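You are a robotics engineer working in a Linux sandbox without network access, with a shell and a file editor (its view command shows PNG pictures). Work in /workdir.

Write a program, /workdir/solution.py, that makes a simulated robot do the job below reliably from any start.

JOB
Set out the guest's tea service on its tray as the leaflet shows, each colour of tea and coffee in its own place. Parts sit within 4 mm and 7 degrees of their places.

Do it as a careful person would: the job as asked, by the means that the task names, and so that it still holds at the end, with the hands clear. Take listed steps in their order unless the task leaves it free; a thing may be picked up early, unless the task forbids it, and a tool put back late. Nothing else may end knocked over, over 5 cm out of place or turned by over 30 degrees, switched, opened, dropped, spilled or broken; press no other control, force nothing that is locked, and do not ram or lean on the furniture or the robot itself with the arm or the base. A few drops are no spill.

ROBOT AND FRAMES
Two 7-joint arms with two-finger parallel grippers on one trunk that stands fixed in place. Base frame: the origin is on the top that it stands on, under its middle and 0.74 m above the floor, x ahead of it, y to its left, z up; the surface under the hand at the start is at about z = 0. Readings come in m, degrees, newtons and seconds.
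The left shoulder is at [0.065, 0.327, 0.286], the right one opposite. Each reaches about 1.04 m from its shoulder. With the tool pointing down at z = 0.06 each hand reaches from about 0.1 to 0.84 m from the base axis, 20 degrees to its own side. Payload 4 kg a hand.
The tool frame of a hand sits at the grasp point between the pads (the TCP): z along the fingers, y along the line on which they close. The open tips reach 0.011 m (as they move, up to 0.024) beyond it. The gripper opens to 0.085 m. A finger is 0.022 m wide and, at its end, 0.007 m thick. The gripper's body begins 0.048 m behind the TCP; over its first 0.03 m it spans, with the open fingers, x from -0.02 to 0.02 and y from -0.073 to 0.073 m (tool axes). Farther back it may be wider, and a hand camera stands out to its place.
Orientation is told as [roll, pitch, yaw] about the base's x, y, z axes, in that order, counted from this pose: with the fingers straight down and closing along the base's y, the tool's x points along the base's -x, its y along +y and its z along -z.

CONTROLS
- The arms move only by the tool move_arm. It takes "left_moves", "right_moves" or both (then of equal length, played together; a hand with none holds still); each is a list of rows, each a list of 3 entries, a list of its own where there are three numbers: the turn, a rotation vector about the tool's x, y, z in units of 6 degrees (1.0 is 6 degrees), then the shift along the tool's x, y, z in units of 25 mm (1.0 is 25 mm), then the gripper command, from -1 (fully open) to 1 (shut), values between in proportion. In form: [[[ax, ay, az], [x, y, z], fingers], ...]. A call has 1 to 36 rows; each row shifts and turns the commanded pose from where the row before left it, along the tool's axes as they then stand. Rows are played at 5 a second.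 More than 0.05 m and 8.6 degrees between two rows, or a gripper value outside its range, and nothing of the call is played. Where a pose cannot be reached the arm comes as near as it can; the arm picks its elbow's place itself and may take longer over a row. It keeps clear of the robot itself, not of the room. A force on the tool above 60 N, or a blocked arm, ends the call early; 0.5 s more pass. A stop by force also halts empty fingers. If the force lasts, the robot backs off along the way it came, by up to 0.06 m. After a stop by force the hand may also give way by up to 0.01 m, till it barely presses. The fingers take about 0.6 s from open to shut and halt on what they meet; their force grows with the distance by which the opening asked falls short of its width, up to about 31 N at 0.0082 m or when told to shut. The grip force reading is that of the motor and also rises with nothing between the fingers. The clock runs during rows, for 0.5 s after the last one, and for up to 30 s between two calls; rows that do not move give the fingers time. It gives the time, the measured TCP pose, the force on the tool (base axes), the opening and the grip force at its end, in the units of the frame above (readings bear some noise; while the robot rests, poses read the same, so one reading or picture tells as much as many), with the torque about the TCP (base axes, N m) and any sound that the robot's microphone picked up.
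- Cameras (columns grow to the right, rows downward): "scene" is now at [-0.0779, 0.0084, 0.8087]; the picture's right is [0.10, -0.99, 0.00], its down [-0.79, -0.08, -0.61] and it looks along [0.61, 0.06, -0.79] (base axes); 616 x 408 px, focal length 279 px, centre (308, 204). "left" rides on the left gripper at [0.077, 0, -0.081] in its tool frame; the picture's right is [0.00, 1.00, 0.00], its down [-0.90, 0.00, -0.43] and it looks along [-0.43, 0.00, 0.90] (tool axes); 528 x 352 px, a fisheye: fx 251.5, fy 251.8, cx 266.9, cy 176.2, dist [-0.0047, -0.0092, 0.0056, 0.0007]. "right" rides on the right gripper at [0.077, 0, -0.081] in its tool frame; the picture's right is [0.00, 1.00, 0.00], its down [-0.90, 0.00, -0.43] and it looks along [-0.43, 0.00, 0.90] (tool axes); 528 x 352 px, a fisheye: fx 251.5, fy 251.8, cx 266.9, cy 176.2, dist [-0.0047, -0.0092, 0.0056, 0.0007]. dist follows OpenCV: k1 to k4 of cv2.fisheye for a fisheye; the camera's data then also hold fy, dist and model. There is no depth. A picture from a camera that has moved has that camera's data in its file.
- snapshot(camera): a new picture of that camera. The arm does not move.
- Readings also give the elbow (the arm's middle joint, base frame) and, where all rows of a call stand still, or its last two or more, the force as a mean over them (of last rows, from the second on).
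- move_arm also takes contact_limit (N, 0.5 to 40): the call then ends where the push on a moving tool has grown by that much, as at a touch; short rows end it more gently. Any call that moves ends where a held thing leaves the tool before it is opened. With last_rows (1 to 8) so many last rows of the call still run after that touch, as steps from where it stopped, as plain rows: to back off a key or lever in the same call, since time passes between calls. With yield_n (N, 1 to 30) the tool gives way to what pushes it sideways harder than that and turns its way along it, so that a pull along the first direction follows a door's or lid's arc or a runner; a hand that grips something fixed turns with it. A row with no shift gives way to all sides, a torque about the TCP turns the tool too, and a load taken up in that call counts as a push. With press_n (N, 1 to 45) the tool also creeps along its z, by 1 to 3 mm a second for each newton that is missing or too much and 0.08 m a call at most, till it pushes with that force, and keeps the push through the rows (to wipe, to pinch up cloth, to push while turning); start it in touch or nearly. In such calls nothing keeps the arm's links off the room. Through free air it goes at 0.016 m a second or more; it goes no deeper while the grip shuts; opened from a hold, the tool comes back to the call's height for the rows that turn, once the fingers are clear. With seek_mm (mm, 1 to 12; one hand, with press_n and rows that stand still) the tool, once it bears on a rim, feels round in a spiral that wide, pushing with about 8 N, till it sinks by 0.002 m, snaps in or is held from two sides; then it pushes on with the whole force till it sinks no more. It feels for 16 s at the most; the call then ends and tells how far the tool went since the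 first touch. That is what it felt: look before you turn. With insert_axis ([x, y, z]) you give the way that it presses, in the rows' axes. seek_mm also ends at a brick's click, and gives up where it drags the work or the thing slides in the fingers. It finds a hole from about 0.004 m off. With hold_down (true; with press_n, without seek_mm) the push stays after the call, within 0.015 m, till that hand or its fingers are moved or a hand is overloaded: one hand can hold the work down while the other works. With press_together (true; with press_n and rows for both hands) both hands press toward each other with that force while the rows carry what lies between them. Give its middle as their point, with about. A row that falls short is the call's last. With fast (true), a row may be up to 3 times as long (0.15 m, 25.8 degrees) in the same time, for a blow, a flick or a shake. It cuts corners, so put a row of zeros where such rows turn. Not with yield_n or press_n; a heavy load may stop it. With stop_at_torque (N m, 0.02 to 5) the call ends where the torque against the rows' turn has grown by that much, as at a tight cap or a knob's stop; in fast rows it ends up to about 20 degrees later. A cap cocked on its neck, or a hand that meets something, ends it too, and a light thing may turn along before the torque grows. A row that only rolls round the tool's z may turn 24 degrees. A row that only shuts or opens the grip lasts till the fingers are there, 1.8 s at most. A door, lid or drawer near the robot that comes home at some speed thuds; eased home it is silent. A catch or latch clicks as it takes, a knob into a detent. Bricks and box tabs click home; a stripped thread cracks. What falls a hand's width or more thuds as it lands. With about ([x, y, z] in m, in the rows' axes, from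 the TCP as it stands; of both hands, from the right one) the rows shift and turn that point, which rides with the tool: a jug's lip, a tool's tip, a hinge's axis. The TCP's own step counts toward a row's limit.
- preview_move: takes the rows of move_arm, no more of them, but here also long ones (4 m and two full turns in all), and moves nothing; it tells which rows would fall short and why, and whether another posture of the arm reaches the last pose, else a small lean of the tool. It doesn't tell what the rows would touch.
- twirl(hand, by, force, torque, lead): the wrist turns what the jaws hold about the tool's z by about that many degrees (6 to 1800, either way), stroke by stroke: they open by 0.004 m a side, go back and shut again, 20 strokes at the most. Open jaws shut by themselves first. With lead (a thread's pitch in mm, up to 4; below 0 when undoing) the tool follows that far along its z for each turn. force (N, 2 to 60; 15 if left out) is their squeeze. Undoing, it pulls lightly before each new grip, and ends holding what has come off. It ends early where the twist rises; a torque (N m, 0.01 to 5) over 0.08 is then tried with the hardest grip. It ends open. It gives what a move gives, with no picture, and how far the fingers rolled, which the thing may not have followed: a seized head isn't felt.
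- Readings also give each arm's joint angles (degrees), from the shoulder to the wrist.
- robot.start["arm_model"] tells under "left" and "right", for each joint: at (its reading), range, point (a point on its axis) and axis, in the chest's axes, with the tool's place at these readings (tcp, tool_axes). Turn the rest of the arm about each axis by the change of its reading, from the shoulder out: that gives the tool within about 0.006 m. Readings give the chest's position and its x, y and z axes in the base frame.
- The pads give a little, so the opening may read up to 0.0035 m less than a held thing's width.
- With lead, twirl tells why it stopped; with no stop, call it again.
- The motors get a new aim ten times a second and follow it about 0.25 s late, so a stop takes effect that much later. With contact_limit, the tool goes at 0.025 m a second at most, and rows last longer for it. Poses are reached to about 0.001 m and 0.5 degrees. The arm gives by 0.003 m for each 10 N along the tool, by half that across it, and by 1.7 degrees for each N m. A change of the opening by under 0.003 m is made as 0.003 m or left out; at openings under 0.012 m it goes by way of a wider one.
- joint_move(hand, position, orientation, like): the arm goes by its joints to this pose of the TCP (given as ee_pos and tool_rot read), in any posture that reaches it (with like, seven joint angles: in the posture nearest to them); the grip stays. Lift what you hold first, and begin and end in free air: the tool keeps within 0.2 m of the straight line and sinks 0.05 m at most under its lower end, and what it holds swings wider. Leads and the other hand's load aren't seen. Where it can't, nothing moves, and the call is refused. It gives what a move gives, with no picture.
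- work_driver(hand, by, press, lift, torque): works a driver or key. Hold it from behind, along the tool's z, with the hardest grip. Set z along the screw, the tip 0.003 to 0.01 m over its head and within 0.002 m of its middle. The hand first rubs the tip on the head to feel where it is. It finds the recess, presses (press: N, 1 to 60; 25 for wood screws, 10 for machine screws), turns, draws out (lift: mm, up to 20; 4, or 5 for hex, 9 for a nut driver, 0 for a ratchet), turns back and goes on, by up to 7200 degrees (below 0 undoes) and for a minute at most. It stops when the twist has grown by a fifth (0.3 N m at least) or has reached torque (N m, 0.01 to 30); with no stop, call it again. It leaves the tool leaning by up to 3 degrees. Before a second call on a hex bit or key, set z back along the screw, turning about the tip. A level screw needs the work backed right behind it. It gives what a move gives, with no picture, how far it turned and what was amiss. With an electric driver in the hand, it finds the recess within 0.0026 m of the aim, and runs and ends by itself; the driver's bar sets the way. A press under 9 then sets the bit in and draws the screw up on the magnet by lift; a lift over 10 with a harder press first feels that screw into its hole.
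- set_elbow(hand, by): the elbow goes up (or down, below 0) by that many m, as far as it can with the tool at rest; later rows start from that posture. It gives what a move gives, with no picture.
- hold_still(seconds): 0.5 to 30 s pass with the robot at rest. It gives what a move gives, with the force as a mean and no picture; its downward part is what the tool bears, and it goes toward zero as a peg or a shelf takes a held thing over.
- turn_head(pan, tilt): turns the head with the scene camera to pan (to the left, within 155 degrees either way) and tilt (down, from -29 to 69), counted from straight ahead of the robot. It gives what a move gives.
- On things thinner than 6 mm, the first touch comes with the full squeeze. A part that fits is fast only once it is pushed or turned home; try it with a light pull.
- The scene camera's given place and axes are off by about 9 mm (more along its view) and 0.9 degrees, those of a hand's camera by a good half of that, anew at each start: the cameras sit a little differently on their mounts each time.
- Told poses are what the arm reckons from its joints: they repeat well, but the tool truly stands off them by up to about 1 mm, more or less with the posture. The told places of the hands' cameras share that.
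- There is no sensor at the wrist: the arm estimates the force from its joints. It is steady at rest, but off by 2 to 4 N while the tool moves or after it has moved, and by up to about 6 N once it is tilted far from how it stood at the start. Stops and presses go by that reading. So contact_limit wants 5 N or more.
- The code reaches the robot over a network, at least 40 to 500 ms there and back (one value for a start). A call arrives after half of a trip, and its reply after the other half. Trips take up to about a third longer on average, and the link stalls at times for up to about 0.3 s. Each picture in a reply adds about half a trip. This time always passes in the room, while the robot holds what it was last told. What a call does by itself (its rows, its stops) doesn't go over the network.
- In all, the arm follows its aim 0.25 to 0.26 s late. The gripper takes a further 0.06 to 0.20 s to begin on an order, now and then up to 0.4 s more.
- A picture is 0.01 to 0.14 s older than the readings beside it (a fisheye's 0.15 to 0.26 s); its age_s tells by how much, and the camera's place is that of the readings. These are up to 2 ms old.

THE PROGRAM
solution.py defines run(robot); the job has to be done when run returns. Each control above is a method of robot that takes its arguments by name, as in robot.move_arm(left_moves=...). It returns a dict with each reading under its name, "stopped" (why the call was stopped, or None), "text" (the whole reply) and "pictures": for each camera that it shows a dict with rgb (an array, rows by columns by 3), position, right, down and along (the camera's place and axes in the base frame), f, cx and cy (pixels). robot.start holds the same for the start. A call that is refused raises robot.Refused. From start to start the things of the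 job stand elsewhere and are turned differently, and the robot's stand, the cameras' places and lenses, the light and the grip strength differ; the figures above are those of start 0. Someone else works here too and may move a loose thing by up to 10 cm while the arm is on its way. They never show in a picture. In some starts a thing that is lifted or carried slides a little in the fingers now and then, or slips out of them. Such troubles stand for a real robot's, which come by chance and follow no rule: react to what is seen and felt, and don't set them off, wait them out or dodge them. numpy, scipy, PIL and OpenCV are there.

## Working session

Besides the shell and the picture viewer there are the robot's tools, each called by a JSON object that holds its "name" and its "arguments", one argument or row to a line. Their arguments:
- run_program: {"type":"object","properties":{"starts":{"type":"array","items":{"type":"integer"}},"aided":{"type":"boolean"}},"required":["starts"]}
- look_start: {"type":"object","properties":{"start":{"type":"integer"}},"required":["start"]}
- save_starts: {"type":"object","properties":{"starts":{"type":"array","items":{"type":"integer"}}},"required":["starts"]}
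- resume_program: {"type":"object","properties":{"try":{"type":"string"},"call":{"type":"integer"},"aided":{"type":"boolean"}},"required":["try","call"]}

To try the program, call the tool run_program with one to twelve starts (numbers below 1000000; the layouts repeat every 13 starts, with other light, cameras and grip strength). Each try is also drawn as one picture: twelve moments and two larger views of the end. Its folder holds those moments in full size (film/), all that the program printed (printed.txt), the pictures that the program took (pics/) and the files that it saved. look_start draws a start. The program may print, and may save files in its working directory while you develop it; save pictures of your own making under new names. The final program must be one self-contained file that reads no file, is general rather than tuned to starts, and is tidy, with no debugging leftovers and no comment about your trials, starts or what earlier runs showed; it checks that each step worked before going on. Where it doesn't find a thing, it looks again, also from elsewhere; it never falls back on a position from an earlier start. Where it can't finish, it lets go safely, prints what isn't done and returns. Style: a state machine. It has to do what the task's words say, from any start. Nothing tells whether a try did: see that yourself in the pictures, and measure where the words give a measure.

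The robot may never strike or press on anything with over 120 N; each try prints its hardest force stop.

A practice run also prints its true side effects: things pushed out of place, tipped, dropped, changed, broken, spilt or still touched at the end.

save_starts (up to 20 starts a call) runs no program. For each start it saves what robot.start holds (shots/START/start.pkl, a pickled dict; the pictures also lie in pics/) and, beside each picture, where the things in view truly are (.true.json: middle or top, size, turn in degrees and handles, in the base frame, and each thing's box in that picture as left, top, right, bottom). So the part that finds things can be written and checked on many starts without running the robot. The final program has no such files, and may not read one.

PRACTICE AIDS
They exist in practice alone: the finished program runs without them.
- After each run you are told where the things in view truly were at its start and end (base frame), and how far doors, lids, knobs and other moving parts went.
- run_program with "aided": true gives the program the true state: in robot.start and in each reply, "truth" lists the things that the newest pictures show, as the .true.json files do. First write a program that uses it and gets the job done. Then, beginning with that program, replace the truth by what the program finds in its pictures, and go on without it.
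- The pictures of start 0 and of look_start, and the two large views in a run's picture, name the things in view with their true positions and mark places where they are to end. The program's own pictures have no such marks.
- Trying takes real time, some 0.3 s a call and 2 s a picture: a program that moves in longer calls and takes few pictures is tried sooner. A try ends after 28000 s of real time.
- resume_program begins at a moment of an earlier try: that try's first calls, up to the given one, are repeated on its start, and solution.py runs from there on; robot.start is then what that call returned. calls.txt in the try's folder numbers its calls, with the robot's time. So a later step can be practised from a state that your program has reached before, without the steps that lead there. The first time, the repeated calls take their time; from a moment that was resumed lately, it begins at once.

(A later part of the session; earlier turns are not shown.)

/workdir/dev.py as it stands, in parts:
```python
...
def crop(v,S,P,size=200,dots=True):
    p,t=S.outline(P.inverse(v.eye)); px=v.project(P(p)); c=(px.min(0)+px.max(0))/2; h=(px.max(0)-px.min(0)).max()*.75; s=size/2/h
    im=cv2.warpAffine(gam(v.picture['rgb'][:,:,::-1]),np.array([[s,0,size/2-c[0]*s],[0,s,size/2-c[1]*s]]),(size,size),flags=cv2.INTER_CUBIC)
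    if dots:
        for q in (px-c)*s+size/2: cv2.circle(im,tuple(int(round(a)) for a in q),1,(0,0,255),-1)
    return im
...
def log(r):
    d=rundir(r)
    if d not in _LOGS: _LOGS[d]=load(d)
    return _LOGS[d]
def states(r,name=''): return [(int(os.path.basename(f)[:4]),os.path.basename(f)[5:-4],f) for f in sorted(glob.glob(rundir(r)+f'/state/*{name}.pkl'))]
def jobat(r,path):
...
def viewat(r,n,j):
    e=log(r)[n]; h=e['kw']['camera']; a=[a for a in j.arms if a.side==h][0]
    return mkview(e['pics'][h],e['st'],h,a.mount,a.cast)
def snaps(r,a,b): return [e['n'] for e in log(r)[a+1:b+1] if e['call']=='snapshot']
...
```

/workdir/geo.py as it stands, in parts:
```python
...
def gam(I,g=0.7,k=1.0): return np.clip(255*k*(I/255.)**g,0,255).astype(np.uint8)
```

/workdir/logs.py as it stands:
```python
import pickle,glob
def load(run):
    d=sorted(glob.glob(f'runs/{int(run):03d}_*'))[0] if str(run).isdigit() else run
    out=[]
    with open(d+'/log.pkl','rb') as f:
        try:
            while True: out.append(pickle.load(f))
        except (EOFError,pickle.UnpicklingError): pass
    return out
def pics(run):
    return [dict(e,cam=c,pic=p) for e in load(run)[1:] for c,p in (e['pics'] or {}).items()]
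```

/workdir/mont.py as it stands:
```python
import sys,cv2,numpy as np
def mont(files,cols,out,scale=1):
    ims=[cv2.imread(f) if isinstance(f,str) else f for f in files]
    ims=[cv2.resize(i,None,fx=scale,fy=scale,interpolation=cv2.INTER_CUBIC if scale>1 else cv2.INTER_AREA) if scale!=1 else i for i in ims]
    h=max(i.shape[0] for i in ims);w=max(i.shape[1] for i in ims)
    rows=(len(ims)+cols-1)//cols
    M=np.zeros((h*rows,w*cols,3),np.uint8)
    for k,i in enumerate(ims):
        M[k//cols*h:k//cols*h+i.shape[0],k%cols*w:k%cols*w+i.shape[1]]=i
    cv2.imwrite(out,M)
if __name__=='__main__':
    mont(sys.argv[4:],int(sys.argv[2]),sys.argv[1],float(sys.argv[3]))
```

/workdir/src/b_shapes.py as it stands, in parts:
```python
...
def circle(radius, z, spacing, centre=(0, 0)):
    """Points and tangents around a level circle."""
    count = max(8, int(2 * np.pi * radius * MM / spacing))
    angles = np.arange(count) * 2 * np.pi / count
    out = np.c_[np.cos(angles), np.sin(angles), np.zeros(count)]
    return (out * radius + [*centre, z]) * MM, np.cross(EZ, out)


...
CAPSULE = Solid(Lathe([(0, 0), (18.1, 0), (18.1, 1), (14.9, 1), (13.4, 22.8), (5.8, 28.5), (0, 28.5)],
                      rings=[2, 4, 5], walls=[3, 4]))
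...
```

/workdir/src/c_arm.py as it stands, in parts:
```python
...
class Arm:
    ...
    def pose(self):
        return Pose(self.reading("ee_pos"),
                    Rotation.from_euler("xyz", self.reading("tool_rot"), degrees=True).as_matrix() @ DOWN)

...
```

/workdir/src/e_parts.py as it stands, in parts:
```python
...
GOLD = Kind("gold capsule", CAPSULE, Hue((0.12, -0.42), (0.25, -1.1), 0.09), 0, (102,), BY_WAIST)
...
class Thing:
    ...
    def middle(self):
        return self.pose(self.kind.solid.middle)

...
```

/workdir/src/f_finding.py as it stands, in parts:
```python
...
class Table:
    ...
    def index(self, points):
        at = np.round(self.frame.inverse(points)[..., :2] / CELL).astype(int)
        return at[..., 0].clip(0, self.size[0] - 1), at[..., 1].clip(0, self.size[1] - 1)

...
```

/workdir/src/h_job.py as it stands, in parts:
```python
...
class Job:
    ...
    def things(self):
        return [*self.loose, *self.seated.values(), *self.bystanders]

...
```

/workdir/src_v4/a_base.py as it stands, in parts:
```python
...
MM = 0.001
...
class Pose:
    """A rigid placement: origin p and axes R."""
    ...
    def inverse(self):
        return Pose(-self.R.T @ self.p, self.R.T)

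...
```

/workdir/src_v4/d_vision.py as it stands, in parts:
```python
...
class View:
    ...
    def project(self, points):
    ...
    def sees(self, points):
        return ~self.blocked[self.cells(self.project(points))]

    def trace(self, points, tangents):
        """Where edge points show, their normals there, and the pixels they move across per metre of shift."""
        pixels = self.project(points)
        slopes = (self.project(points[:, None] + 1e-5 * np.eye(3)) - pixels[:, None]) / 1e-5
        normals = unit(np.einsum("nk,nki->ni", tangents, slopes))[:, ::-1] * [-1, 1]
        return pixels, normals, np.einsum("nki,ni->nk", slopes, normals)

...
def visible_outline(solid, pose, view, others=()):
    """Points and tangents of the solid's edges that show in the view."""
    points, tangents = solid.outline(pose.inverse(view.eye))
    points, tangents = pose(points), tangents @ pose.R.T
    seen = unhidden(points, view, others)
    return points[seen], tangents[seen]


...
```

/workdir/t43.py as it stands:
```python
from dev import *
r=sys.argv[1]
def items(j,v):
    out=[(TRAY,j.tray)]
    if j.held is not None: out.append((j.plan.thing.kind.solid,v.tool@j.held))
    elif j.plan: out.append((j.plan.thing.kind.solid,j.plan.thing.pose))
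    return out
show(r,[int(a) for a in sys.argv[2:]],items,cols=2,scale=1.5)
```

```bash
cd /workdir && python3 t43.py 026_start53 72 84 86 88 && python3 - <<'E'
from dev import *
L=log('026_start53')
for n in (0,72,84,86,88):
    s=L[n]['st'] if n else L[0]['start']
    for t in s.get('truth') or []:
        if 'divider' in t['name'] or 'tray' in t['name']: print(n,t)
E
```

```text
0 {'name': 'tea tray', 'centre': [0.53, 0.365, 0.017], 'size': [0.34, 0.26, 0.034], 'yaw': 90.0, 'tilt': 0, 'foot_top_z': [0.0, 0.034]}
0 {'name': 'lower divider', 'centre': [0.42, 0.623, 0.025], 'size': [0.097, 0.003, 0.032], 'yaw': 90.0, 'tilt': 0, 'foot_top_z': [0.009, 0.041]}
0 {'name': 'upper divider', 'centre': [0.48, 0.623, 0.029], 'size': [0.097, 0.003, 0.04], 'yaw': 90.0, 'tilt': 0, 'foot_top_z': [0.009, 0.049]}
72 {'name': 'tea tray', 'centre': [0.53, 0.365, 0.017], 'size': [0.34, 0.26, 0.034], 'yaw': 90.0, 'tilt': 0, 'foot_top_z': [0.0, 0.034]}
72 {'name': 'lower divider', 'centre': [0.459, 0.474, 0.024], 'size': [0.097, 0.003, 0.032], 'yaw': 90.0, 'tilt': 0, 'foot_top_z': [0.008, 0.04]}
72 {'name': 'upper divider', 'centre': [0.46, 0.473, 0.07], 'size': [0.097, 0.003, 0.04], 'yaw': 0.0, 'tilt': 0, 'foot_top_z': [0.05, 0.09]}
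84 {'name': 'tea tray', 'centre': [0.53, 0.365, 0.017], 'size': [0.34, 0.26, 0.034], 'yaw': 90.0, 'tilt': 0, 'foot_top_z': [0.0, 0.034]}
84 {'name': 'lower divider', 'centre': [0.459, 0.473, 0.024], 'size': [0.097, 0.003, 0.032], 'yaw': 90.0, 'tilt': 0, 'foot_top_z': [0.008, 0.04]}
84 {'name': 'upper divider', 'centre': [0.46, 0.343, 0.028], 'size': [0.097, 0.003, 0.04], 'yaw': 0.0, 'tilt': 90, 'foot_top_z': [0.026, 0.029]}
86 {'name': 'tea tray', 'centre': [0.53, 0.365, 0.017], 'size': [0.34, 0.26, 0.034], 'yaw': 90.0, 'tilt': 0, 'foot_top_z': [0.0, 0.034]}
86 {'name': 'lower divider', 'centre': [0.459, 0.473, 0.024], 'size': [0.097, 0.003, 0.032], 'yaw': 90.0, 'tilt': 0, 'foot_top_z': [0.008, 0.04]}
86 {'name': 'upper divider', 'centre': [0.46, 0.343, 0.028], 'size': [0.097, 0.003, 0.04], 'yaw': 0.0, 'tilt': 90, 'foot_top_z': [0.026, 0.029]}
88 {'name': 'tea tray', 'centre': [0.53, 0.365, 0.017], 'size': [0.34, 0.26, 0.034], 'yaw': 90.0, 'tilt': 0, 'foot_top_z': [0.0, 0.034]}
88 {'name': 'lower divider', 'centre': [0.459, 0.473, 0.024], 'size': [0.097, 0.003, 0.032], 'yaw': 90.0, 'tilt': 0, 'foot_top_z': [0.008, 0.04]}
88 {'name': 'upper divider', 'centre': [0.46, 0.343, 0.028], 'size': [0.097, 0.003, 0.04], 'yaw': 0.0, 'tilt': 90, 'foot_top_z': [0.026, 0.029]}
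```

View /workdir/v/a.png

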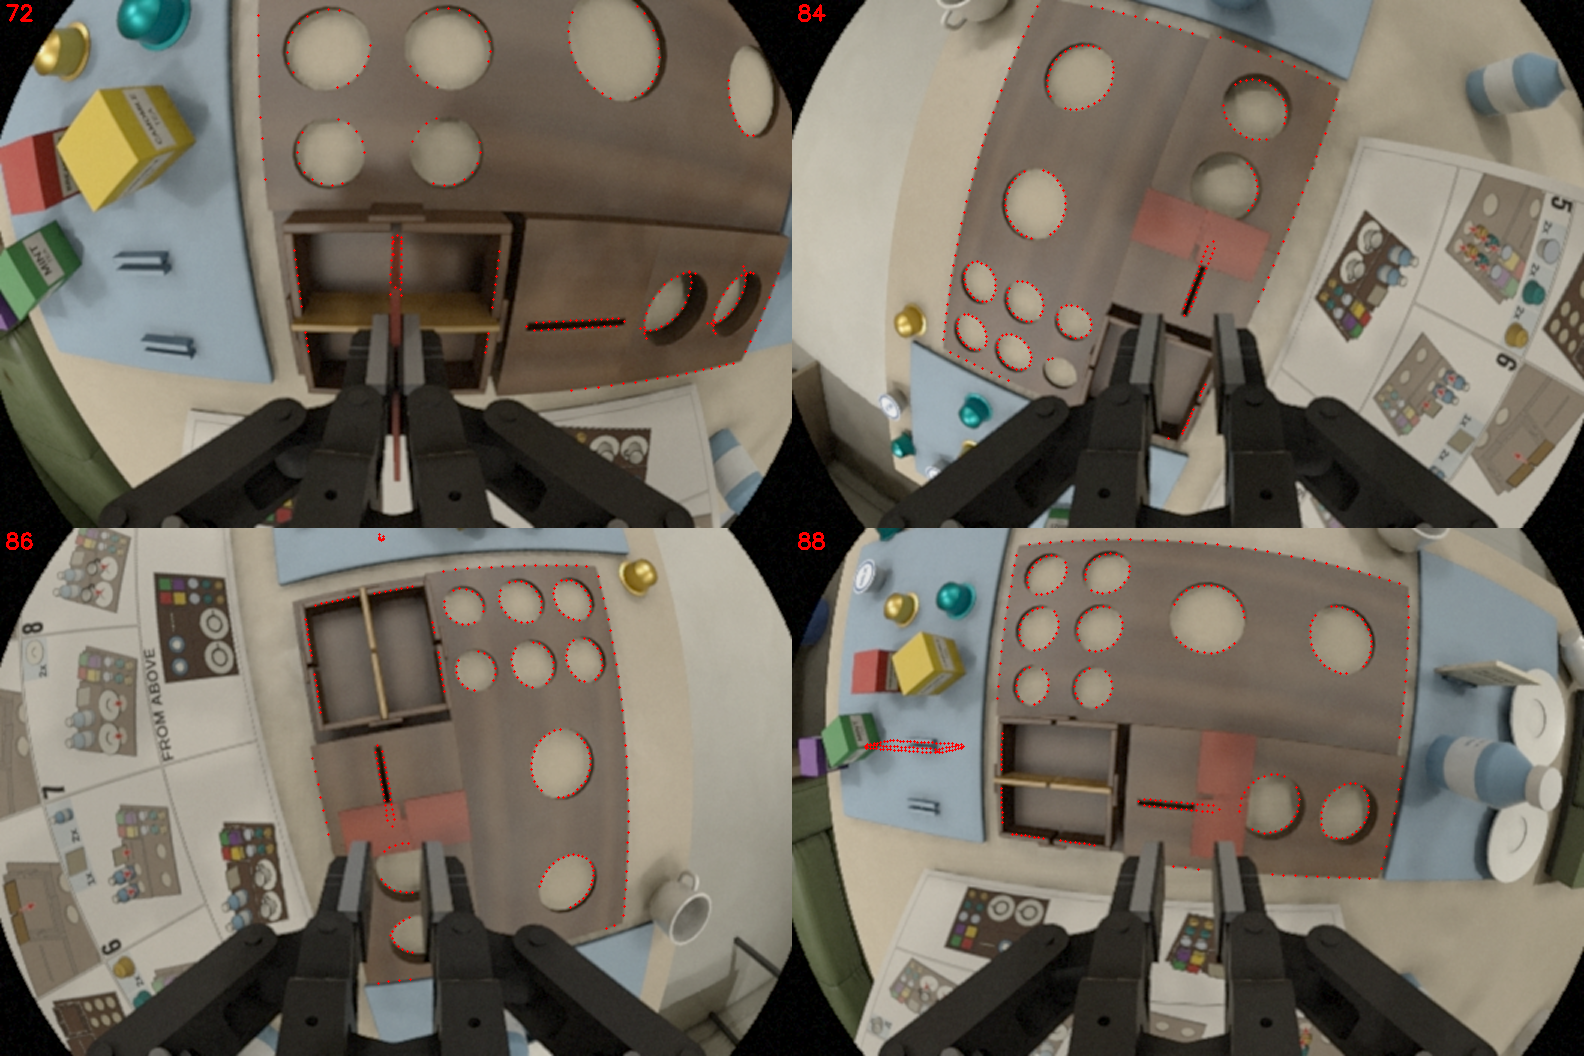

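```bash
cd /workdir && for s in 52 56; do echo == $s; grep -v -E "(approach -> GRASP|grasp -> CARRY|carry -> AIM|aim -> SEAT|seat -> RELEASE|release -> VERIFY|verify -> CHOOSE|choose -> CHOOSE|find_tray -> SURVEY|finish -> DONE|inspect -> FINISH|recover -> CHOOSE)" runs/026_start$s/trace.txt | cut -c1-150 | awk '{$2="";$3="";print}' | tail -48; grep -v "Not done" runs/026_start$s/printed.txt | cut -c1-170; done
```

```text
== 52
6-38   survey -> CHOOSE []
38-38   choose -> APPROACH lower divider left cost 0.1 at [0.419 0.323 0.025] tilt 0 lean 0,0
58-58   choose -> APPROACH upper divider left cost 0.3 at [0.48 0.323 0.029] tilt 0 lean 0,0
79-79   choose -> APPROACH breakfast tea left cost 0.3 at [0.548 0.363 0.034] tilt 0 lean 0,0
90-93   carry -> TROUBLE let go for practice
95-95   choose -> SEARCH
95-101   search -> CHOOSE []
101-101   choose -> APPROACH breakfast tea left cost 0.4 at [0.472 0.263 0.027] tilt 7 lean 7,0
101-107   approach -> CHOOSE
107-107   choose -> APPROACH breakfast tea left cost 0.4 at [0.476 0.271 0.034] tilt 0 lean 0,0
107-113   approach -> CHOOSE
113-113   choose -> STUDY
113-124   study -> CHOOSE
124-124   choose -> DETOUR
124-124   detour -> APPROACH
144-144   choose -> STUDY
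144-155   study -> CHOOSE
155-155   choose -> DETOUR
155-155   detour -> APPROACH
175-175   choose -> STUDY
175-186   study -> CHOOSE
186-186   choose -> DETOUR
186-186   detour -> APPROACH
206-206   choose -> STUDY
206-217   study -> CHOOSE
217-217   choose -> DETOUR
217-217   detour -> APPROACH
237-237   choose -> STUDY
237-248   study -> CHOOSE
248-248   choose -> DETOUR
248-248   detour -> APPROACH
268-268   choose -> STUDY
268-279   study -> CHOOSE
279-279   choose -> DETOUR
279-279   detour -> APPROACH
299-299   choose -> STUDY
299-310   study -> CHOOSE
310-310   choose -> DETOUR
310-310   detour -> APPROACH
330-330   choose -> STUDY
330-341   study -> CHOOSE
341-341   choose -> DETOUR
341-341   detour -> APPROACH
361-361   choose -> STUDY
361-372   study -> CHOOSE
372-372   choose -> FINISH
practice: [(2, 'breakfast tea', 'drop'), (6, 'milk pot', 'lay'), (10, 'gold capsule', 'drop'), (13, 'water bottle', 'lay'), (15, 'saucer', 'lay'), (18, 'cup', 'drop')]
93 dropped breakfast tea [0.445 0.167 0.077]
carry: let go for practice
real s 984 cpu 117 calls 373 clock 892.5
== 56
482-488   approach -> CHOOSE
488-488   choose -> DETOUR
488-488   detour -> APPROACH
488-494   approach -> CHOOSE
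494-494   choose -> DETOUR
494-494   detour -> APPROACH
494-500   approach -> CHOOSE
500-500   choose -> DETOUR
500-500   detour -> APPROACH
500-506   approach -> CHOOSE
506-506   choose -> DETOUR
506-506   detour -> APPROACH
506-512   approach -> CHOOSE
512-512   choose -> DETOUR
512-512   detour -> APPROACH
512-518   approach -> CHOOSE
518-518   choose -> DETOUR
518-518   detour -> APPROACH
539-539   choose -> STUDY
539-550   study -> CHOOSE
550-550   choose -> DETOUR
550-550   detour -> APPROACH
550-555   approach -> CHOOSE
555-555   choose -> DETOUR
555-555   detour -> APPROACH
555-561   approach -> CHOOSE
561-561   choose -> DETOUR
561-561   detour -> APPROACH
561-567   approach -> CHOOSE
567-567   choose -> DETOUR
567-567   detour -> APPROACH
567-573   approach -> CHOOSE
573-573   choose -> DETOUR
573-573   detour -> APPROACH
573-579   approach -> CHOOSE
579-579   choose -> DETOUR
579-579   detour -> APPROACH
579-585   approach -> CHOOSE
585-585   choose -> DETOUR
585-585   detour -> APPROACH
585-591   approach -> CHOOSE
591-591   choose -> DETOUR
591-591   detour -> APPROACH
591-597   approach -> CHOOSE
597-597   choose -> DETOUR
597-597   detour -> APPROACH
597-603   approach -> CHOOSE
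603-603   choose -> FINISH
practice: [(3, 'mint tea', 'lay'), (7, 'milk pot', 'lay'), (10, 'gold capsule', 'drop'), (12, 'water bottle', 'drop'), (15, 'saucer', 'drop'), (17, 'cup', 'lay')]
128 laid mint tea [0.443 0.683 0.028] axis [ 0.07 -1.    0.  ]
283 laid milk pot [0.683 0.662 0.025] axis [-0.98  0.01  0.19]
394 dropped gold capsule [0.619 0.535 0.045]
carry: let go for practice
real s 1501 cpu 196 calls 605 clock 1396.5
```

```bash
cd /workdir && cat > t62.py <<'E'
# t62.py RUN a b word : belief vs truth of the handled part at each state
from dev import *
r,a,b,word=sys.argv[1],int(sys.argv[2]),int(sys.argv[3]),sys.argv[4]
L=log(r); last=None
def tr(n,mid):
    for m in range(n,max(n-14,0),-1):
        c=[t for t in L[m]['st'].get('truth') or [] if word in t['name']]
        c=[t for t in c if np.linalg.norm(np.array(t['centre'])-mid)<.12]
        if c:
            t=min(c,key=lambda t:np.linalg.norm(np.array(t['centre'])-mid)); return f"T {t['centre']} yaw {t.get('yaw')} tilt {t.get('tilt')}"
    return ''
for n,name,f in states(r):
    if not a<=n<=b or name not in('approach','choose','grasp','aim','detour','release'): continue
    j=jobat(r,f)
    th=[t for t in j.loose if word in t.kind.name]
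    if not th: continue
    t=j.plan.thing if j.plan and j.plan.thing in th else th[0]
    s=f"{t.middle.round(3)} z{t.pose.R[:,2].round(2)} yaw{t.pose.yaw:.0f}"
    if name=='approach': p=j.plan; s+=f" | {p.arm.side} c{p.cost:.1f} tool z{(t.pose@p.grip).R[:,2].round(2)} goal {p.goal(t.kind.solid.middle).round(3)} z{p.goal.R[:,2].round(2)} {'PLACE' if p.place else ''}"
    elif name in('aim','release'): s=f"held {(j.arm.pose@j.held)(t.kind.solid.middle).round(3)} z{(j.arm.pose@j.held).R[:,2].round(2)} "+tr(n,j.arm.pose.p)
    else: s+=' '+tr(n,t.middle)
    if s!=last: print(n,name,s)
    last=s
E
python3 t62.py 026_start52 100 240 breakfast | cut -c1-200; python3 t62.py 026_start56 394 520 gold | cut -c1-200
```

```text
101 approach [0.472 0.263 0.027] z[-0.02 -0.11  0.99] yaw63 | left c0.4 tool z[ 0.02  0.11 -0.99] goal [0.434 0.149 0.033] z[-0.  0.  1.] PLACE
101 choose [0.472 0.263 0.027] z[-0.02 -0.11  0.99] yaw63 T [0.474, 0.267, 0.028] yaw 35.0 tilt 90
107 approach [0.476 0.271 0.034] z[-0. -0.  1.] yaw62 | left c0.4 tool z[ 0.  0. -1.] goal [0.434 0.149 0.033] z[-0.  0.  1.] PLACE
107 choose [0.476 0.271 0.034] z[-0. -0.  1.] yaw62 T [0.474, 0.267, 0.028] yaw 35.0 tilt 90
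113 choose [0.474 0.266 0.028] z[ 0.46  0.89 -0.  ] yaw153 T [0.474, 0.267, 0.028] yaw 35.0 tilt 90
124 approach [0.474 0.267 0.028] z[ 0.45  0.89 -0.  ] yaw153 | left c8.4 tool z[ 0.12  0.23 -0.97] goal [0.323 0.391 0.019] z[-0.87  0.5   0.  ] 
124 choose [0.474 0.267 0.028] z[ 0.45  0.89 -0.  ] yaw153 T [0.474, 0.267, 0.028] yaw 35.0 tilt 90
131 grasp [0.474 0.266 0.028] z[ 0.46  0.89 -0.  ] yaw153 T [0.474, 0.267, 0.028] yaw 35.0 tilt 90
136 aim held [0.323 0.391 0.04 ] z[-0.87  0.5   0.  ] T [0.322, 0.392, 0.04] yaw 51.0 tilt 90
139 release held [0.324 0.391 0.019] z[-0.87  0.5   0.  ] T [0.322, 0.391, 0.019] yaw 51.0 tilt 90
144 choose [0.324 0.391 0.019] z[-0.87  0.5   0.  ] yaw-120 T [0.322, 0.391, 0.019] yaw 150.0 tilt 90
155 approach [0.323 0.392 0.019] z[-0.87  0.5   0.  ] yaw-120 | left c28.3 tool z[-0.22  0.13 -0.97] goal [0.323 0.391 0.019] z[-0.87  0.5   0.  ] 
155 choose [0.323 0.392 0.019] z[-0.87  0.5   0.  ] yaw-120 T [0.322, 0.391, 0.019] yaw 150.0 tilt 90
162 grasp [0.323 0.391 0.019] z[-0.87  0.5   0.  ] yaw-120 T [0.322, 0.391, 0.019] yaw 150.0 tilt 90
167 aim held [0.323 0.391 0.041] z[-0.87  0.5   0.  ] T [0.322, 0.392, 0.041] yaw -127.0 tilt 90
170 release held [0.323 0.391 0.019] z[-0.87  0.5  -0.  ] T [0.321, 0.392, 0.02] yaw -28.0 tilt 92
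175 choose [0.322 0.392 0.019] z[-0.87  0.49  0.  ] yaw-119 T [0.321, 0.392, 0.019] yaw 151.0 tilt 90
186 approach [0.321 0.392 0.019] z[-0.87  0.49  0.  ] yaw-119 | left c48.3 tool z[-0.23  0.13 -0.97] goal [0.32  0.391 0.019] z[-0.87  0.5   0.  ] 
186 choose [0.321 0.392 0.019] z[-0.87  0.49  0.  ] yaw-119 T [0.321, 0.392, 0.019] yaw 151.0 tilt 90
193 grasp [0.322 0.392 0.019] z[-0.87  0.49  0.  ] yaw-119 T [0.321, 0.392, 0.019] yaw 151.0 tilt 90
198 aim held [0.32  0.391 0.041] z[-0.87  0.5   0.  ] T [0.318, 0.392, 0.041] yaw 8.0 tilt 90
201 release held [0.32  0.391 0.02 ] z[-0.87  0.5   0.  ] T [0.319, 0.392, 0.019] yaw -11.0 tilt 90
206 choose [0.32  0.391 0.019] z[-0.87  0.5   0.  ] yaw-120 T [0.319, 0.392, 0.019] yaw 150.0 tilt 90
217 approach [0.319 0.392 0.019] z[-0.87  0.5   0.  ] yaw-120 | left c68.3 tool z[-0.22  0.13 -0.97] goal [0.32  0.391 0.019] z[-0.87  0.5   0.  ] 
217 choose [0.319 0.392 0.019] z[-0.87  0.5   0.  ] yaw-120 T [0.319, 0.392, 0.019] yaw 150.0 tilt 90
224 grasp [0.32  0.391 0.019] z[-0.87  0.5   0.  ] yaw-120 T [0.319, 0.392, 0.019] yaw 150.0 tilt 90
229 aim held [0.32  0.391 0.041] z[-0.87  0.5   0.  ] T [0.319, 0.392, 0.041] yaw 52.0 tilt 90
232 release held [0.32  0.391 0.02 ] z[-0.87  0.5   0.  ] T [0.319, 0.392, 0.019] yaw 42.0 tilt 90
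237 choose [0.32  0.391 0.019] z[-0.86  0.5   0.  ] yaw-120 T [0.319, 0.392, 0.019] yaw 150.0 tilt 90
396 choose [0.632 0.737 0.019] z[0.   0.34 0.94] yaw-2 
409 approach [0.632 0.736 0.019] z[-0.03  0.35  0.94] yaw-1 | left c0.7 tool z[ 0.04 -0.01 -1.  ] goal [0.557 0.671 0.023] z[0. 0. 1.] 
409 choose [0.632 0.736 0.019] z[-0.03  0.35  0.94] yaw-1 
417 grasp [0.632 0.736 0.02 ] z[0.01 0.32 0.95] yaw-2 
423 aim held [0.557 0.671 0.045] z[0. 0. 1.] 
426 release held [0.558 0.67  0.024] z[0. 0. 1.] 
431 approach [0.558 0.67  0.023] z[ 0. -0.  1.] yaw-30 | left c0.5 tool z[-0.  0. -1.] goal [0.63  0.401 0.021] z[-0.  0.  1.] PLACE
431 choose [0.558 0.67  0.023] z[ 0. -0.  1.] yaw-30 
439 grasp [0.558 0.671 0.023] z[ 0. -0.  1.] yaw-30 
444 aim held [0.631 0.401 0.04 ] z[-0. -0.  1.] 
448 aim held [0.632 0.4   0.039] z[-0. -0.  1.] 
452 aim held [0.632 0.4   0.039] z[-0.  0.  1.] 
455 release held [0.632 0.401 0.023] z[0. 0. 1.] 
460 choose [0.619 0.572 0.027] z[-0.87 -0.16 -0.47] yaw-80 
471 approach [0.619 0.571 0.028] z[-0.85 -0.09 -0.51] yaw-83 | left c9.2 tool z[ 0.51  0.09 -0.86] goal [0.584 0.635 0.024] z[-0.85  0.49 -0.21] 
471 choose [0.619 0.571 0.028] z[-0.85 -0.09 -0.51] yaw-83 
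476 approach [0.626 0.569 0.024] z[-0.54 -0.82 -0.21] yaw-34 | left c8.4 tool z[ 0.11  0.17 -0.98] goal [0.584 0.629 0.024] z[-0.85  0.49 -0.21] 
476 choose [0.626 0.569 0.024] z[-0.54 -0.82 -0.21] yaw-34 
482 approach [0.631 0.578 0.024] z[ 0.78  0.59 -0.21] yaw127 | left c8.2 tool z[-0.17 -0.12 -0.98] goal [0.587 0.626 0.024] z[-0.85  0.49 -0.21] 
482 choose [0.631 0.578 0.024] z[ 0.78  0.59 -0.21] yaw127 
488 approach [0.618 0.57  0.024] z[-0.91 -0.35 -0.21] yaw-69 | left c7.5 tool z[ 0.19  0.07 -0.98] goal [0.581 0.635 0.024] z[-0.85 -0.49 -0.21] 
488 choose [0.618 0.57  0.024] z[-0.91 -0.35 -0.21] yaw-69 
494 approach [0.619 0.569 0.028] z[-0.81 -0.5  -0.29] yaw-59 | left c9.8 tool z[ 0.13  0.34 -0.93] goal [0.581 0.635 0.024] z[-0.85  0.49 -0.21] 
494 choose [0.619 0.569 0.028] z[-0.81 -0.5  -0.29] yaw-59 
500 approach [0.632 0.575 0.026] z[ 0.91  0.4  -0.09] yaw114 | left c7.7 tool z[-0.09 -0.02 -1.  ] goal [0.587 0.626 0.024] z[-0.85  0.49 -0.21] 
500 choose [0.632 0.575 0.026] z[ 0.91  0.4  -0.09] yaw114 
506 approach [0.616 0.565 0.024] z[-0.75 -0.62 -0.21] yaw-50 | left c8.6 tool z[ 0.16  0.13 -0.98] goal [0.581 0.635 0.024] z[-0.85  0.49 -0.21] 
506 choose [0.616 0.565 0.024] z[-0.75 -0.62 -0.21] yaw-50 
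512 approach [0.629 0.578 0.024] z[ 0.64  0.68 -0.36] yaw137 | left c29.0 tool z[ 0.15 -0.57 -0.81] goal [0.584 0.626 0.024] z[-0.85  0.49 -0.21] 
512 choose [0.629 0.578 0.024] z[ 0.64  0.68 -0.36] yaw137 
518 approach [0.617 0.562 0.024] z[-0.91 -0.37 -0.21] yaw-68 | left c7.5 tool z[ 0.19  0.08 -0.98] goal [0.581 0.635 0.024] z[-0.85 -0.49 -0.21] 
518 choose [0.617 0.562 0.024] z[-0.91 -0.37 -0.21] yaw-68 
```

```bash
cd /workdir && cat t58.py; python3 - <<'E'
from dev import *
r='026_start56'; L=log(r)
print(snaps(r,460,500))
for n in snaps(r,460,476):
    print(n,[(t['name'],t['centre'],t.get('yaw'),t.get('tilt')) for t in L[n]['st'].get('truth') or [] if 'caps' in t['name']])
j=jobat(r,[f for n,nm,f in states(r) if n==471][0]); th=[t for t in j.loose if t.kind is GOLD][0]
ims=[]
for n in snaps(r,460,500)[:12]:
    v=viewat(r,n,j); I=crop(v,CAPSULE,Pose(th.middle-CAPSULE.middle),250,dots=False); cv2.putText(I,str(n),(5,20),0,.7,(0,0,255),2); ims.append(I)
while len(ims)%6: ims.append(ims[0]*0)
cv2.imwrite('v/a.png',np.vstack([np.hstack(ims[i:i+6]) for i in range(0,len(ims),6)]))
E
```

```text
# t58.py RUN:state:n ... : crops of the best views with the re-measured pose
from dev import *
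rows=[]
for arg in sys.argv[1:]:
    r,name,n=arg.split(':'); a,b,f,l=[s for s in spans(r,name) if s[0]==int(n)][0]
    j=jobat(r,f); th=j.subject if name=='study' else j.plan.thing
    V=[viewat(r,n,j) for n in snaps(r,a,b)]; s=j.measure(th,V,1.26 if name=="verify" else 1.12) or th
    print(arg,s.middle,s.pose.R[:,2],round(s.merit,2),round(s.rank,2),[(f.middle.round(3).tolist(),f.pose.R[:,2].round(2).tolist(),round(float(f.merit),2),round(float(f.rank),2)) for f in rivals(th,V,j.table,j.covers(th))])
    row=[c for w,v in best_views(V,s.middle) for c in (crop(v,s.kind.solid,s.pose,200),crop(v,s.kind.solid,s.pose,200,False))]
    rows.append(np.hstack(row+[row[0]*0]*(6-len(row))))
cv2.imwrite('v/a.png',np.vstack(rows))
[463, 465, 467, 469, 471, 474, 476, 480, 482, 486, 488, 492, 494, 498, 500]
463 [('coffee capsule', [0.631, 0.401, 0.021], 127.0, 0), ('coffee capsule', [0.625, 0.569, 0.024], 11.0, 141)]
465 [('coffee capsule', [0.631, 0.401, 0.021], 127.0, 0), ('coffee capsule', [0.625, 0.569, 0.024], 11.0, 141)]
467 [('coffee capsule', [0.631, 0.401, 0.021], 127.0, 0), ('coffee capsule', [0.625, 0.569, 0.024], 11.0, 141)]
469 [('coffee capsule', [0.631, 0.401, 0.021], 127.0, 0), ('coffee capsule', [0.625, 0.569, 0.024], 11.0, 141)]
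471 [('coffee capsule', [0.631, 0.401, 0.021], 127.0, 0), ('coffee capsule', [0.625, 0.569, 0.024], 11.0, 141)]
474 [('coffee capsule', [0.631, 0.401, 0.021], 127.0, 0), ('coffee capsule', [0.625, 0.569, 0.024], 11.0, 141)]
476 [('coffee capsule', [0.631, 0.401, 0.021], 127.0, 0), ('coffee capsule', [0.625, 0.569, 0.024], 11.0, 141)]
```

View /workdir/v/a.png

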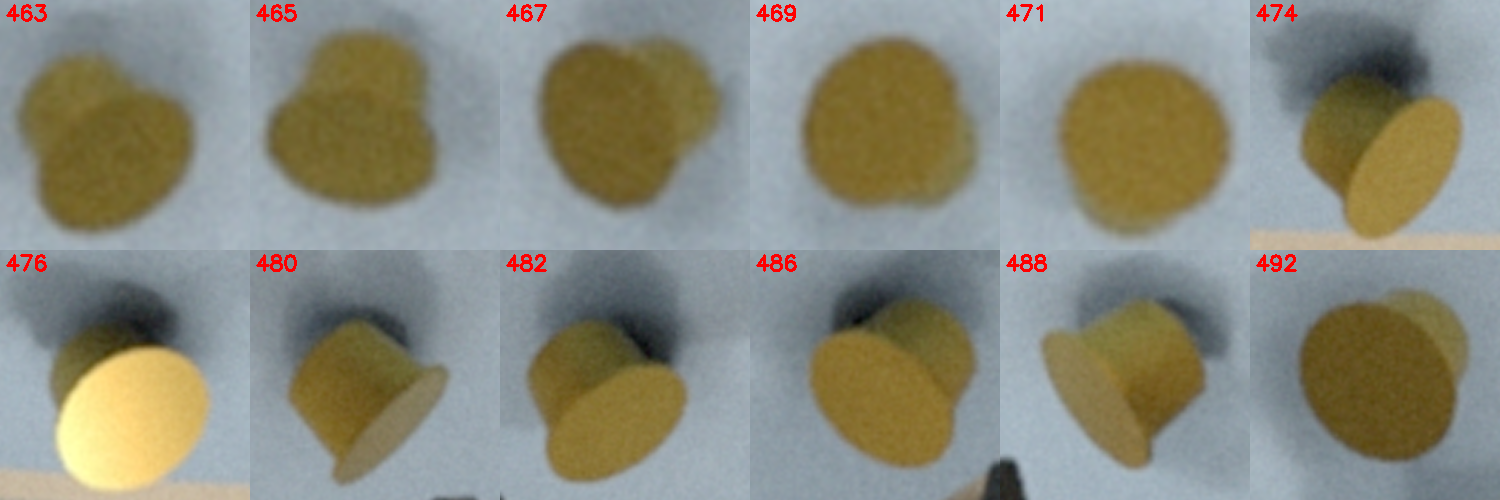

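```bash
cd /workdir && cat > tl.sh <<'E'
#!/bin/bash
# tl.sh RUNDIR N : last N irregular trace lines, repeats folded
grep -v -E "(approach -> GRASP|grasp -> CARRY|carry -> AIM|aim -> SEAT|seat -> RELEASE|release -> VERIFY|verify -> CHOOSE|choose -> (CHOOSE|STUDY|DETOUR|SEARCH|SURVEY)|find_tray -> SURVEY|finish -> DONE|inspect -> FINISH|recover -> CHOOSE)" runs/$1/trace.txt | cut -c1-170 | awk '{$2="";$3="";print}' | tail -$2 | tr -s ' ' | tr '\n' ';' | sed 's/ ;/;/g; s/detour -> APPROACH/D/g; s/study -> CHOOSE/S/g; s/approach -> CHOOSE/A!/g'; echo; grep -v "Not done" runs/$1/printed.txt | cut -c1-170
E
chmod +x tl.sh; for s in 54 57 58 61; do echo == $s; ./tl.sh 026_start$s 30; done
```

```text
== 54
201-207 A!;207-214 search -> CHOOSE [];214-214 choose -> APPROACH milk pot left cost 5.6 at [0.683 0.635 0.022] tilt 0 lean 45,34 STAGE;233-240 search -> CHOOSE [];240-240 choose -> APPROACH milk pot left cost 0.1 at [0.559 0.668 0.022] tilt 0 lean 0,0;260-271 S;271-271 D;291-291 choose -> APPROACH milk pot left cost 2.5 at [0.449 0.678 0.022] tilt 0 lean 0,0;312-312 choose -> APPROACH teal capsule left cost 0.5 at [0.613 0.541 0.023] tilt 0 lean 0,0;333-333 choose -> APPROACH teal capsule left cost 10.8 at [0.724 0.388 0.014] tilt 0 lean 45,57 STAGE;354-361 search -> CHOOSE [];361-361 choose -> APPROACH teal capsule left cost 0.5 at [0.349 0.668 0.014] tilt 0 lean 0,0;361-366 A!;366-377 S;377-377 D;397-397 choose -> APPROACH teal capsule left cost 0.5 at [0.228 0.668 0.014] tilt 0 lean 0,0;422-422 choose -> APPROACH gold capsule left cost 0.5 at [0.613 0.613 0.023] tilt 0 lean 0,0;443-448 S;448-448 D;469-469 choose -> APPROACH gold capsule left cost 0.5 at [0.659 0.662 0.023] tilt 0 lean 0,0;490-490 choose -> APPROACH water bottle left cost 0.0 at [0.496 0.085 0.075] tilt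 0 lean 0,0;511-511 choose -> APPROACH water bottle left cost 0.0 at [0.252 0.014 0.066] tilt 0 lean 0,0;521-525 carry -> TROUBLE let go for practice;527-535 search -> CHOOSE ['water bottle'];535-572 survey -> CHOOSE ['water bottle'];572-610 survey -> CHOOSE ['water bottle'];610-648 survey -> CHOOSE ['water bottle'];648-686 survey -> CHOOSE ['water bottle'];686-724 survey -> CHOOSE ['water bottle'];724-724 survey -> FINISH ['water bottle'];
practice: [(5, 'berry tea', 'drop'), (6, 'milk pot', 'lay'), (9, 'teal capsule', 'lay'), (13, 'water bottle', 'lay'), (15, 'saucer', 'lay'), (18, 'cup', 'drop')]
172 dropped berry tea [0.484 0.448 0.077]
carry: let go for practice
233 laid milk pot [0.458 0.68  0.025] axis [-0.94 -0.3   0.19]
354 laid teal capsule [0.347 0.668 0.015] axis [-0.09  0.97 -0.21]
525 tipped [ 0.152 -0.06   0.015]
carry: let go for practice
real s 1812 cpu 300 calls 725 clock 1700.7
== 57
6-38 survey -> CHOOSE [];38-38 choose -> APPROACH lower divider left cost 0.1 at [0.418 0.572 0.025] tilt 0 lean 0,0;58-58 choose -> APPROACH upper divider left cost 0.2 at [0.478 0.572 0.029] tilt 0 lean 0,0;72-75 seat -> SQUARE_UP;75-77 square_up -> CARRY;87-87 choose -> APPROACH breakfast tea left cost 0.3 at [0.547 0.612 0.034] tilt 0 lean 0,0;108-108 choose -> APPROACH mint tea left cost 0.2 at [0.457 0.708 0.034] tilt 0 lean 0,0;129-129 choose -> APPROACH camomile tea left cost 1.1 at [0.547 0.54 0.034] tilt 0 lean 0,0;150-150 choose -> APPROACH berry tea left cost 2.9 at [0.523 0.702 0.034] tilt 0 lean 0,0;161-164 carry -> TROUBLE let go for practice;166-172 search -> CHOOSE [];172-172 choose -> APPROACH berry tea left cost 3.3 at [0.485 0.529 0.034] tilt 0 lean 10,10;193-193 choose -> APPROACH milk pot left cost 0.1 at [0.64 0.691 0.022] tilt 0 lean 0,0;204-207 carry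 -> TROUBLE let go for practice;209-216 search -> CHOOSE [];216-216 choose -> APPROACH milk pot left cost 1.5 at [0.689 0.595 0.022] tilt 0 lean 10,10;237-248 S;248-248 detour -> CHOOSE;248-258 S;258-258 detour -> CHOOSE;258-268 S;268-268 detour -> FINISH;
practice: [(5, 'berry tea', 'drop'), (6, 'milk pot', 'drop'), (11, 'gold capsule', 'drop'), (13, 'water bottle', 'lay'), (15, 'saucer', 'lay'), (17, 'cup', 'lay')]
164 dropped berry tea [0.489 0.482 0.077]
carry: let go for practice
207 dropped milk pot [0.556 0.462 0.061]
carry: let go for practice
No way was found to move the milk pot.
real s 859 cpu 126 calls 269 clock 661.9
== 58
516-527 S;527-527 D;527-532 A!;532-532 D;532-538 A!;538-538 D;538-545 A!;545-545 D;545-551 A!;551-551 D;551-558 A!;558-558 D;558-564 A!;564-564 D;564-571 A!;571-571 D;571-577 A!;577-577 D;577-584 A!;584-584 D;584-590 A!;590-590 D;590-597 A!;597-597 D;597-603 A!;603-603 D;603-610 A!;610-610 D;610-616 A!;616-616 choose -> FINISH;
practice: [(4, 'camomile tea', 'drop'), (6, 'milk pot', 'lay'), (9, 'teal capsule', 'lay'), (13, 'water bottle', 'drop'), (15, 'saucer', 'lay'), (17, 'cup', 'lay')]
148 dropped camomile tea [0.485 0.555 0.077]
carry: let go for practice
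351 laid milk pot [0.323 0.791 0.016] axis [ 0.49 -0.85  0.19]
504 laid teal capsule [0.311 0.731 0.015] axis [-0.2   0.96 -0.21]
real s 1556 cpu 214 calls 619 clock 1434.6
== 61
257-264 search -> CHOOSE [];264-264 choose -> APPROACH camomile tea left cost 1.5 at [0.528 0.636 0.025] tilt 0 lean 0,0;264-269 A!;269-276 search -> CHOOSE [];276-276 choose -> APPROACH camomile tea left cost 1.5 at [0.528 0.636 0.025] tilt 0 lean 0,0;276-281 A!;281-288 search -> CHOOSE [];288-288 choose -> APPROACH camomile tea left cost 1.5 at [0.528 0.637 0.025] tilt 0 lean 0,0;288-293 A!;293-300 search -> CHOOSE [];300-300 choose -> APPROACH camomile tea left cost 1.5 at [0.528 0.636 0.025] tilt 0 lean 0,0;300-305 A!;305-312 search -> CHOOSE [];312-312 choose -> APPROACH camomile tea left cost 1.5 at [0.528 0.637 0.025] tilt 0 lean 0,0;312-317 A!;317-324 search -> CHOOSE [];324-324 choose -> APPROACH camomile tea left cost 1.5 at [0.528 0.636 0.025] tilt 0 lean 0,0;324-329 A!;329-336 search -> CHOOSE [];336-336 choose -> APPROACH camomile tea left cost 1.5 at [0.528 0.635 0.025] tilt 0 lean 0,0;336-341 A!;341-348 search -> CHOOSE [];348-358 S;358-358 choose -> APPROACH camomile tea left cost 1.5 at [0.529 0.634 0.025] tilt 0 lean 0,0;358-363 A!;363-370 search -> CHOOSE [];370-370 choose -> APPROACH camomile tea left cost 1.5 at [0.528 0.637 0.025] tilt 0 lean 0,0;370-375 A!;375-382 search -> CHOOSE [];382-382 choose -> FINISH;
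practice: [(4, 'camomile tea', 'drop'), (7, 'milk pot', 'drop'), (8, 'teal capsule', 'drop'), (13, 'water bottle', 'lay'), (16, 'saucer', 'lay'), (17, 'cup', 'drop')]
147 dropped camomile tea [0.509 0.609 0.077]
carry: let go for practice
real s 1326 cpu 185 calls 383 clock 1308.2
```

```bash
cd /workdir && cat > t63.py <<'E'
# t63.py RUN:n:x,y[,z][:half_mm] ... : plain crops around a point, with beliefs drawn
from dev import *
ims=[]
for arg in sys.argv[1:]:
    r,ns,p,*h=arg.split(':'); p=np.r_[[float(a) for a in p.split(',')],.025][:3]; half=float(h[0])*MM if h else .06
    for n in map(int,ns.split(',')):
        S=states(r); j=jobat(r,[s for s in S if s[0]<n][-1][2]); v=viewat(r,n,j)
        c=v.project(p); h_=np.linalg.norm(v.project(p+v.axes[0]*half)-c); size=380; s=size/2/h_
        im=cv2.warpAffine(gam(v.picture['rgb'][:,:,::-1]),np.array([[s,0,size/2-c[0]*s],[0,s,size/2-c[1]*s]]),(size,size),flags=cv2.INTER_CUBIC)
        for t in j.things():
            if np.linalg.norm(t.middle-p)<half*1.5:
                for q in (v.project(visible_outline(*t.shape,v)[0])-c)*s+size/2: cv2.circle(im,tuple(int(round(a)) for a in q),1,(0,0,255),-1)
        cv2.putText(im,f'{r[-2:]}:{n}',(5,20),0,.7,(0,0,255),2); ims.append(im)
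    print(r,n,[(t['name'],t['centre'],t.get('yaw'),t.get('tilt')) for t in log(r)[n]['st'].get('truth') or [] if np.linalg.norm(t['centre']-p)<half])
while len(ims)%4: ims.append(ims[0]*0)
cv2.imwrite('v/a.png',np.vstack([np.hstack(ims[i:i+4]) for i in range(0,len(ims),4)]))
E
python3 - <<'E'
from dev import *
print(snaps('026_start57',237,248),snaps('026_start58',516,545),snaps('026_start61',264,276),snaps('026_start54',527,572))
E
python3 t62.py 026_start58 504 560 teal | cut -c1-200;python3 t62.py 026_start57 210 260 milk | cut -c1-200
```

```text
[240, 242, 244, 246, 248] [519, 521, 523, 525, 527, 530, 532, 536, 538, 543, 545] [267, 269, 272, 274, 276] [531, 533, 535, 537, 539, 541, 543, 545, 547, 549, 552, 554, 556, 558, 560, 562, 564, 566, 568, 570, 572]
511 approach [0.314 0.731 0.014] z[0. 0. 1.] yaw-0 | left c0.5 tool z[-0. -0. -1.] goal [0.582 0.604 0.021] z[0. 0. 1.] PLACE
511 choose [0.314 0.731 0.014] z[0. 0. 1.] yaw-0 
516 choose [0.314 0.73  0.017] z[-0.26  0.93 -0.25] yaw-165 
527 approach [0.314 0.729 0.015] z[-0.26  0.94 -0.21] yaw-165 | left c10.1 tool z[ 0.14 -0.66 -0.74] goal [0.314 0.791 0.014] z[-0.  0.  1.] 
527 choose [0.314 0.729 0.015] z[-0.26  0.94 -0.21] yaw-165 
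532 approach [0.32  0.709 0.015] z[ 0.26 -0.94 -0.21] yaw16 | left c14.8 tool z[-0.39  0.58 -0.71] goal [0.317 0.776 0.014] z[-0. -0.  1.] 
532 choose [0.32  0.709 0.015] z[ 0.26 -0.94 -0.21] yaw16 
538 approach [0.313 0.731 0.015] z[-0.26  0.94 -0.21] yaw-165 | left c9.8 tool z[ 0.18 -0.65 -0.74] goal [0.257 0.758 0.014] z[-0.  0.  1.] 
538 choose [0.313 0.731 0.015] z[-0.26  0.94 -0.21] yaw-165 
545 approach [0.32  0.709 0.015] z[ 0.29 -0.93 -0.21] yaw17 | left c39.3 tool z[-0.41  0.57 -0.71] goal [0.317 0.776 0.014] z[-0. -0.  1.] 
545 choose [0.32  0.709 0.015] z[ 0.29 -0.93 -0.21] yaw17 
551 approach [0.314 0.731 0.015] z[-0.25  0.94 -0.21] yaw-165 | left c9.8 tool z[ 0.17 -0.65 -0.74] goal [0.257 0.758 0.014] z[0. 0. 1.] 
551 choose [0.314 0.731 0.015] z[-0.25  0.94 -0.21] yaw-165 
558 approach [0.32  0.712 0.014] z[ 0.34 -0.9  -0.28] yaw20 | left c48.3 tool z[-0.06  0.28 -0.96] goal [0.251 0.719 0.015] z[-0.85  0.49 -0.21] 
558 choose [0.32  0.712 0.014] z[ 0.34 -0.9  -0.28] yaw20 
216 approach [0.689 0.595 0.022] z[-0.  0.  1.] yaw0 | left c1.5 tool z[ 0.    0.17 -0.98] goal [0.533 0.401 0.02 ] z[0. 0. 1.] PLACE
216 choose [0.689 0.595 0.022] z[-0.  0.  1.] yaw0 
224 grasp [0.689 0.594 0.022] z[ 0. -0.  1.] yaw0 
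229 aim held [0.533 0.401 0.038] z[-0. -0.  1.] 
232 release held [0.533 0.401 0.02 ] z[-0. -0.  1.] 
237 choose [0.586 0.536 0.026] z[0.3  0.94 0.15] yaw162 
248 choose [0.586 0.536 0.025] z[0.29 0.94 0.19] yaw162 
258 choose [0.587 0.536 0.025] z[0.3  0.93 0.19] yaw162 
```

```bash
cd /workdir && python3 t63.py 026_start57:240,244:0.586,0.536:90 026_start58:530,532:0.313,0.73,0.015:40 026_start61:267,269,272,274:0.528,0.645:70 && python3 - <<'E'
from dev import *
r='026_start54'; j=jobat(r,[s for s in states(r) if s[0]==535][-1][2])
p=np.array([.119,.023,.025]); print(j.tray.p, j.tray.inverse(p), j.table.top[j.table.index(p)], j.table.behind_leaflet[j.table.index(p)])
for n in snaps(r,527,572):
    v=viewat(r,n,j); print(n,int(v.sees(p[None])[0]),v.project(p).round(),end='; ')
print([(t['name'],t['centre'],t.get('yaw'),t.get('tilt')) for n in (531,533,535) for t in log(r)[n]['st'].get('truth') or [] if 'bottle' in t['name']])
E
```

```text
026_start57 244 [('coffee capsule', [0.613, 0.613, 0.023], 90.0, 0)]
026_start58 532 []
026_start61 274 [('camomile tea carton', [0.528, 0.645, 0.031], 90.0, 46)]
[0.5304 0.3149 0.    ] [-0.4115 -0.2918  0.025 ] True False
531 1 [216. 183.]; 533 1 [299. 114.]; 535 1 [230. 116.]; 537 1 [471. 270.]; 539 0 [178. 364.]; 541 0 [34. 72.]; 543 0 [308. 400.]; 545 0 [307. 409.]; 547 1 [236. 288.]; 549 1 [191. 302.]; 552 0 [500.   1.]; 554 0 [411. 361.]; 556 0 [ 69. 318.]; 558 0 [527. 269.]; 560 0 [522. 289.]; 562 0 [530. 291.]; 564 0 [527. 245.]; 566 1 [494. 218.]; 568 1 [475. 275.]; 570 1 [319. 148.]; 572 0 [407. 303.]; [('small water bottle', [0.119, 0.023, 0.025], 23.0, 90), ('small water bottle', [0.456, 0.187, 0.073], 11.0, 0), ('small water bottle', [0.119, 0.023, 0.025], 23.0, 90), ('small water bottle', [0.456, 0.187, 0.073], 11.0,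 0), ('small water bottle', [0.119, 0.023, 0.025], 23.0, 90), ('small water bottle', [0.456, 0.187, 0.073], 11.0, 0)]
```

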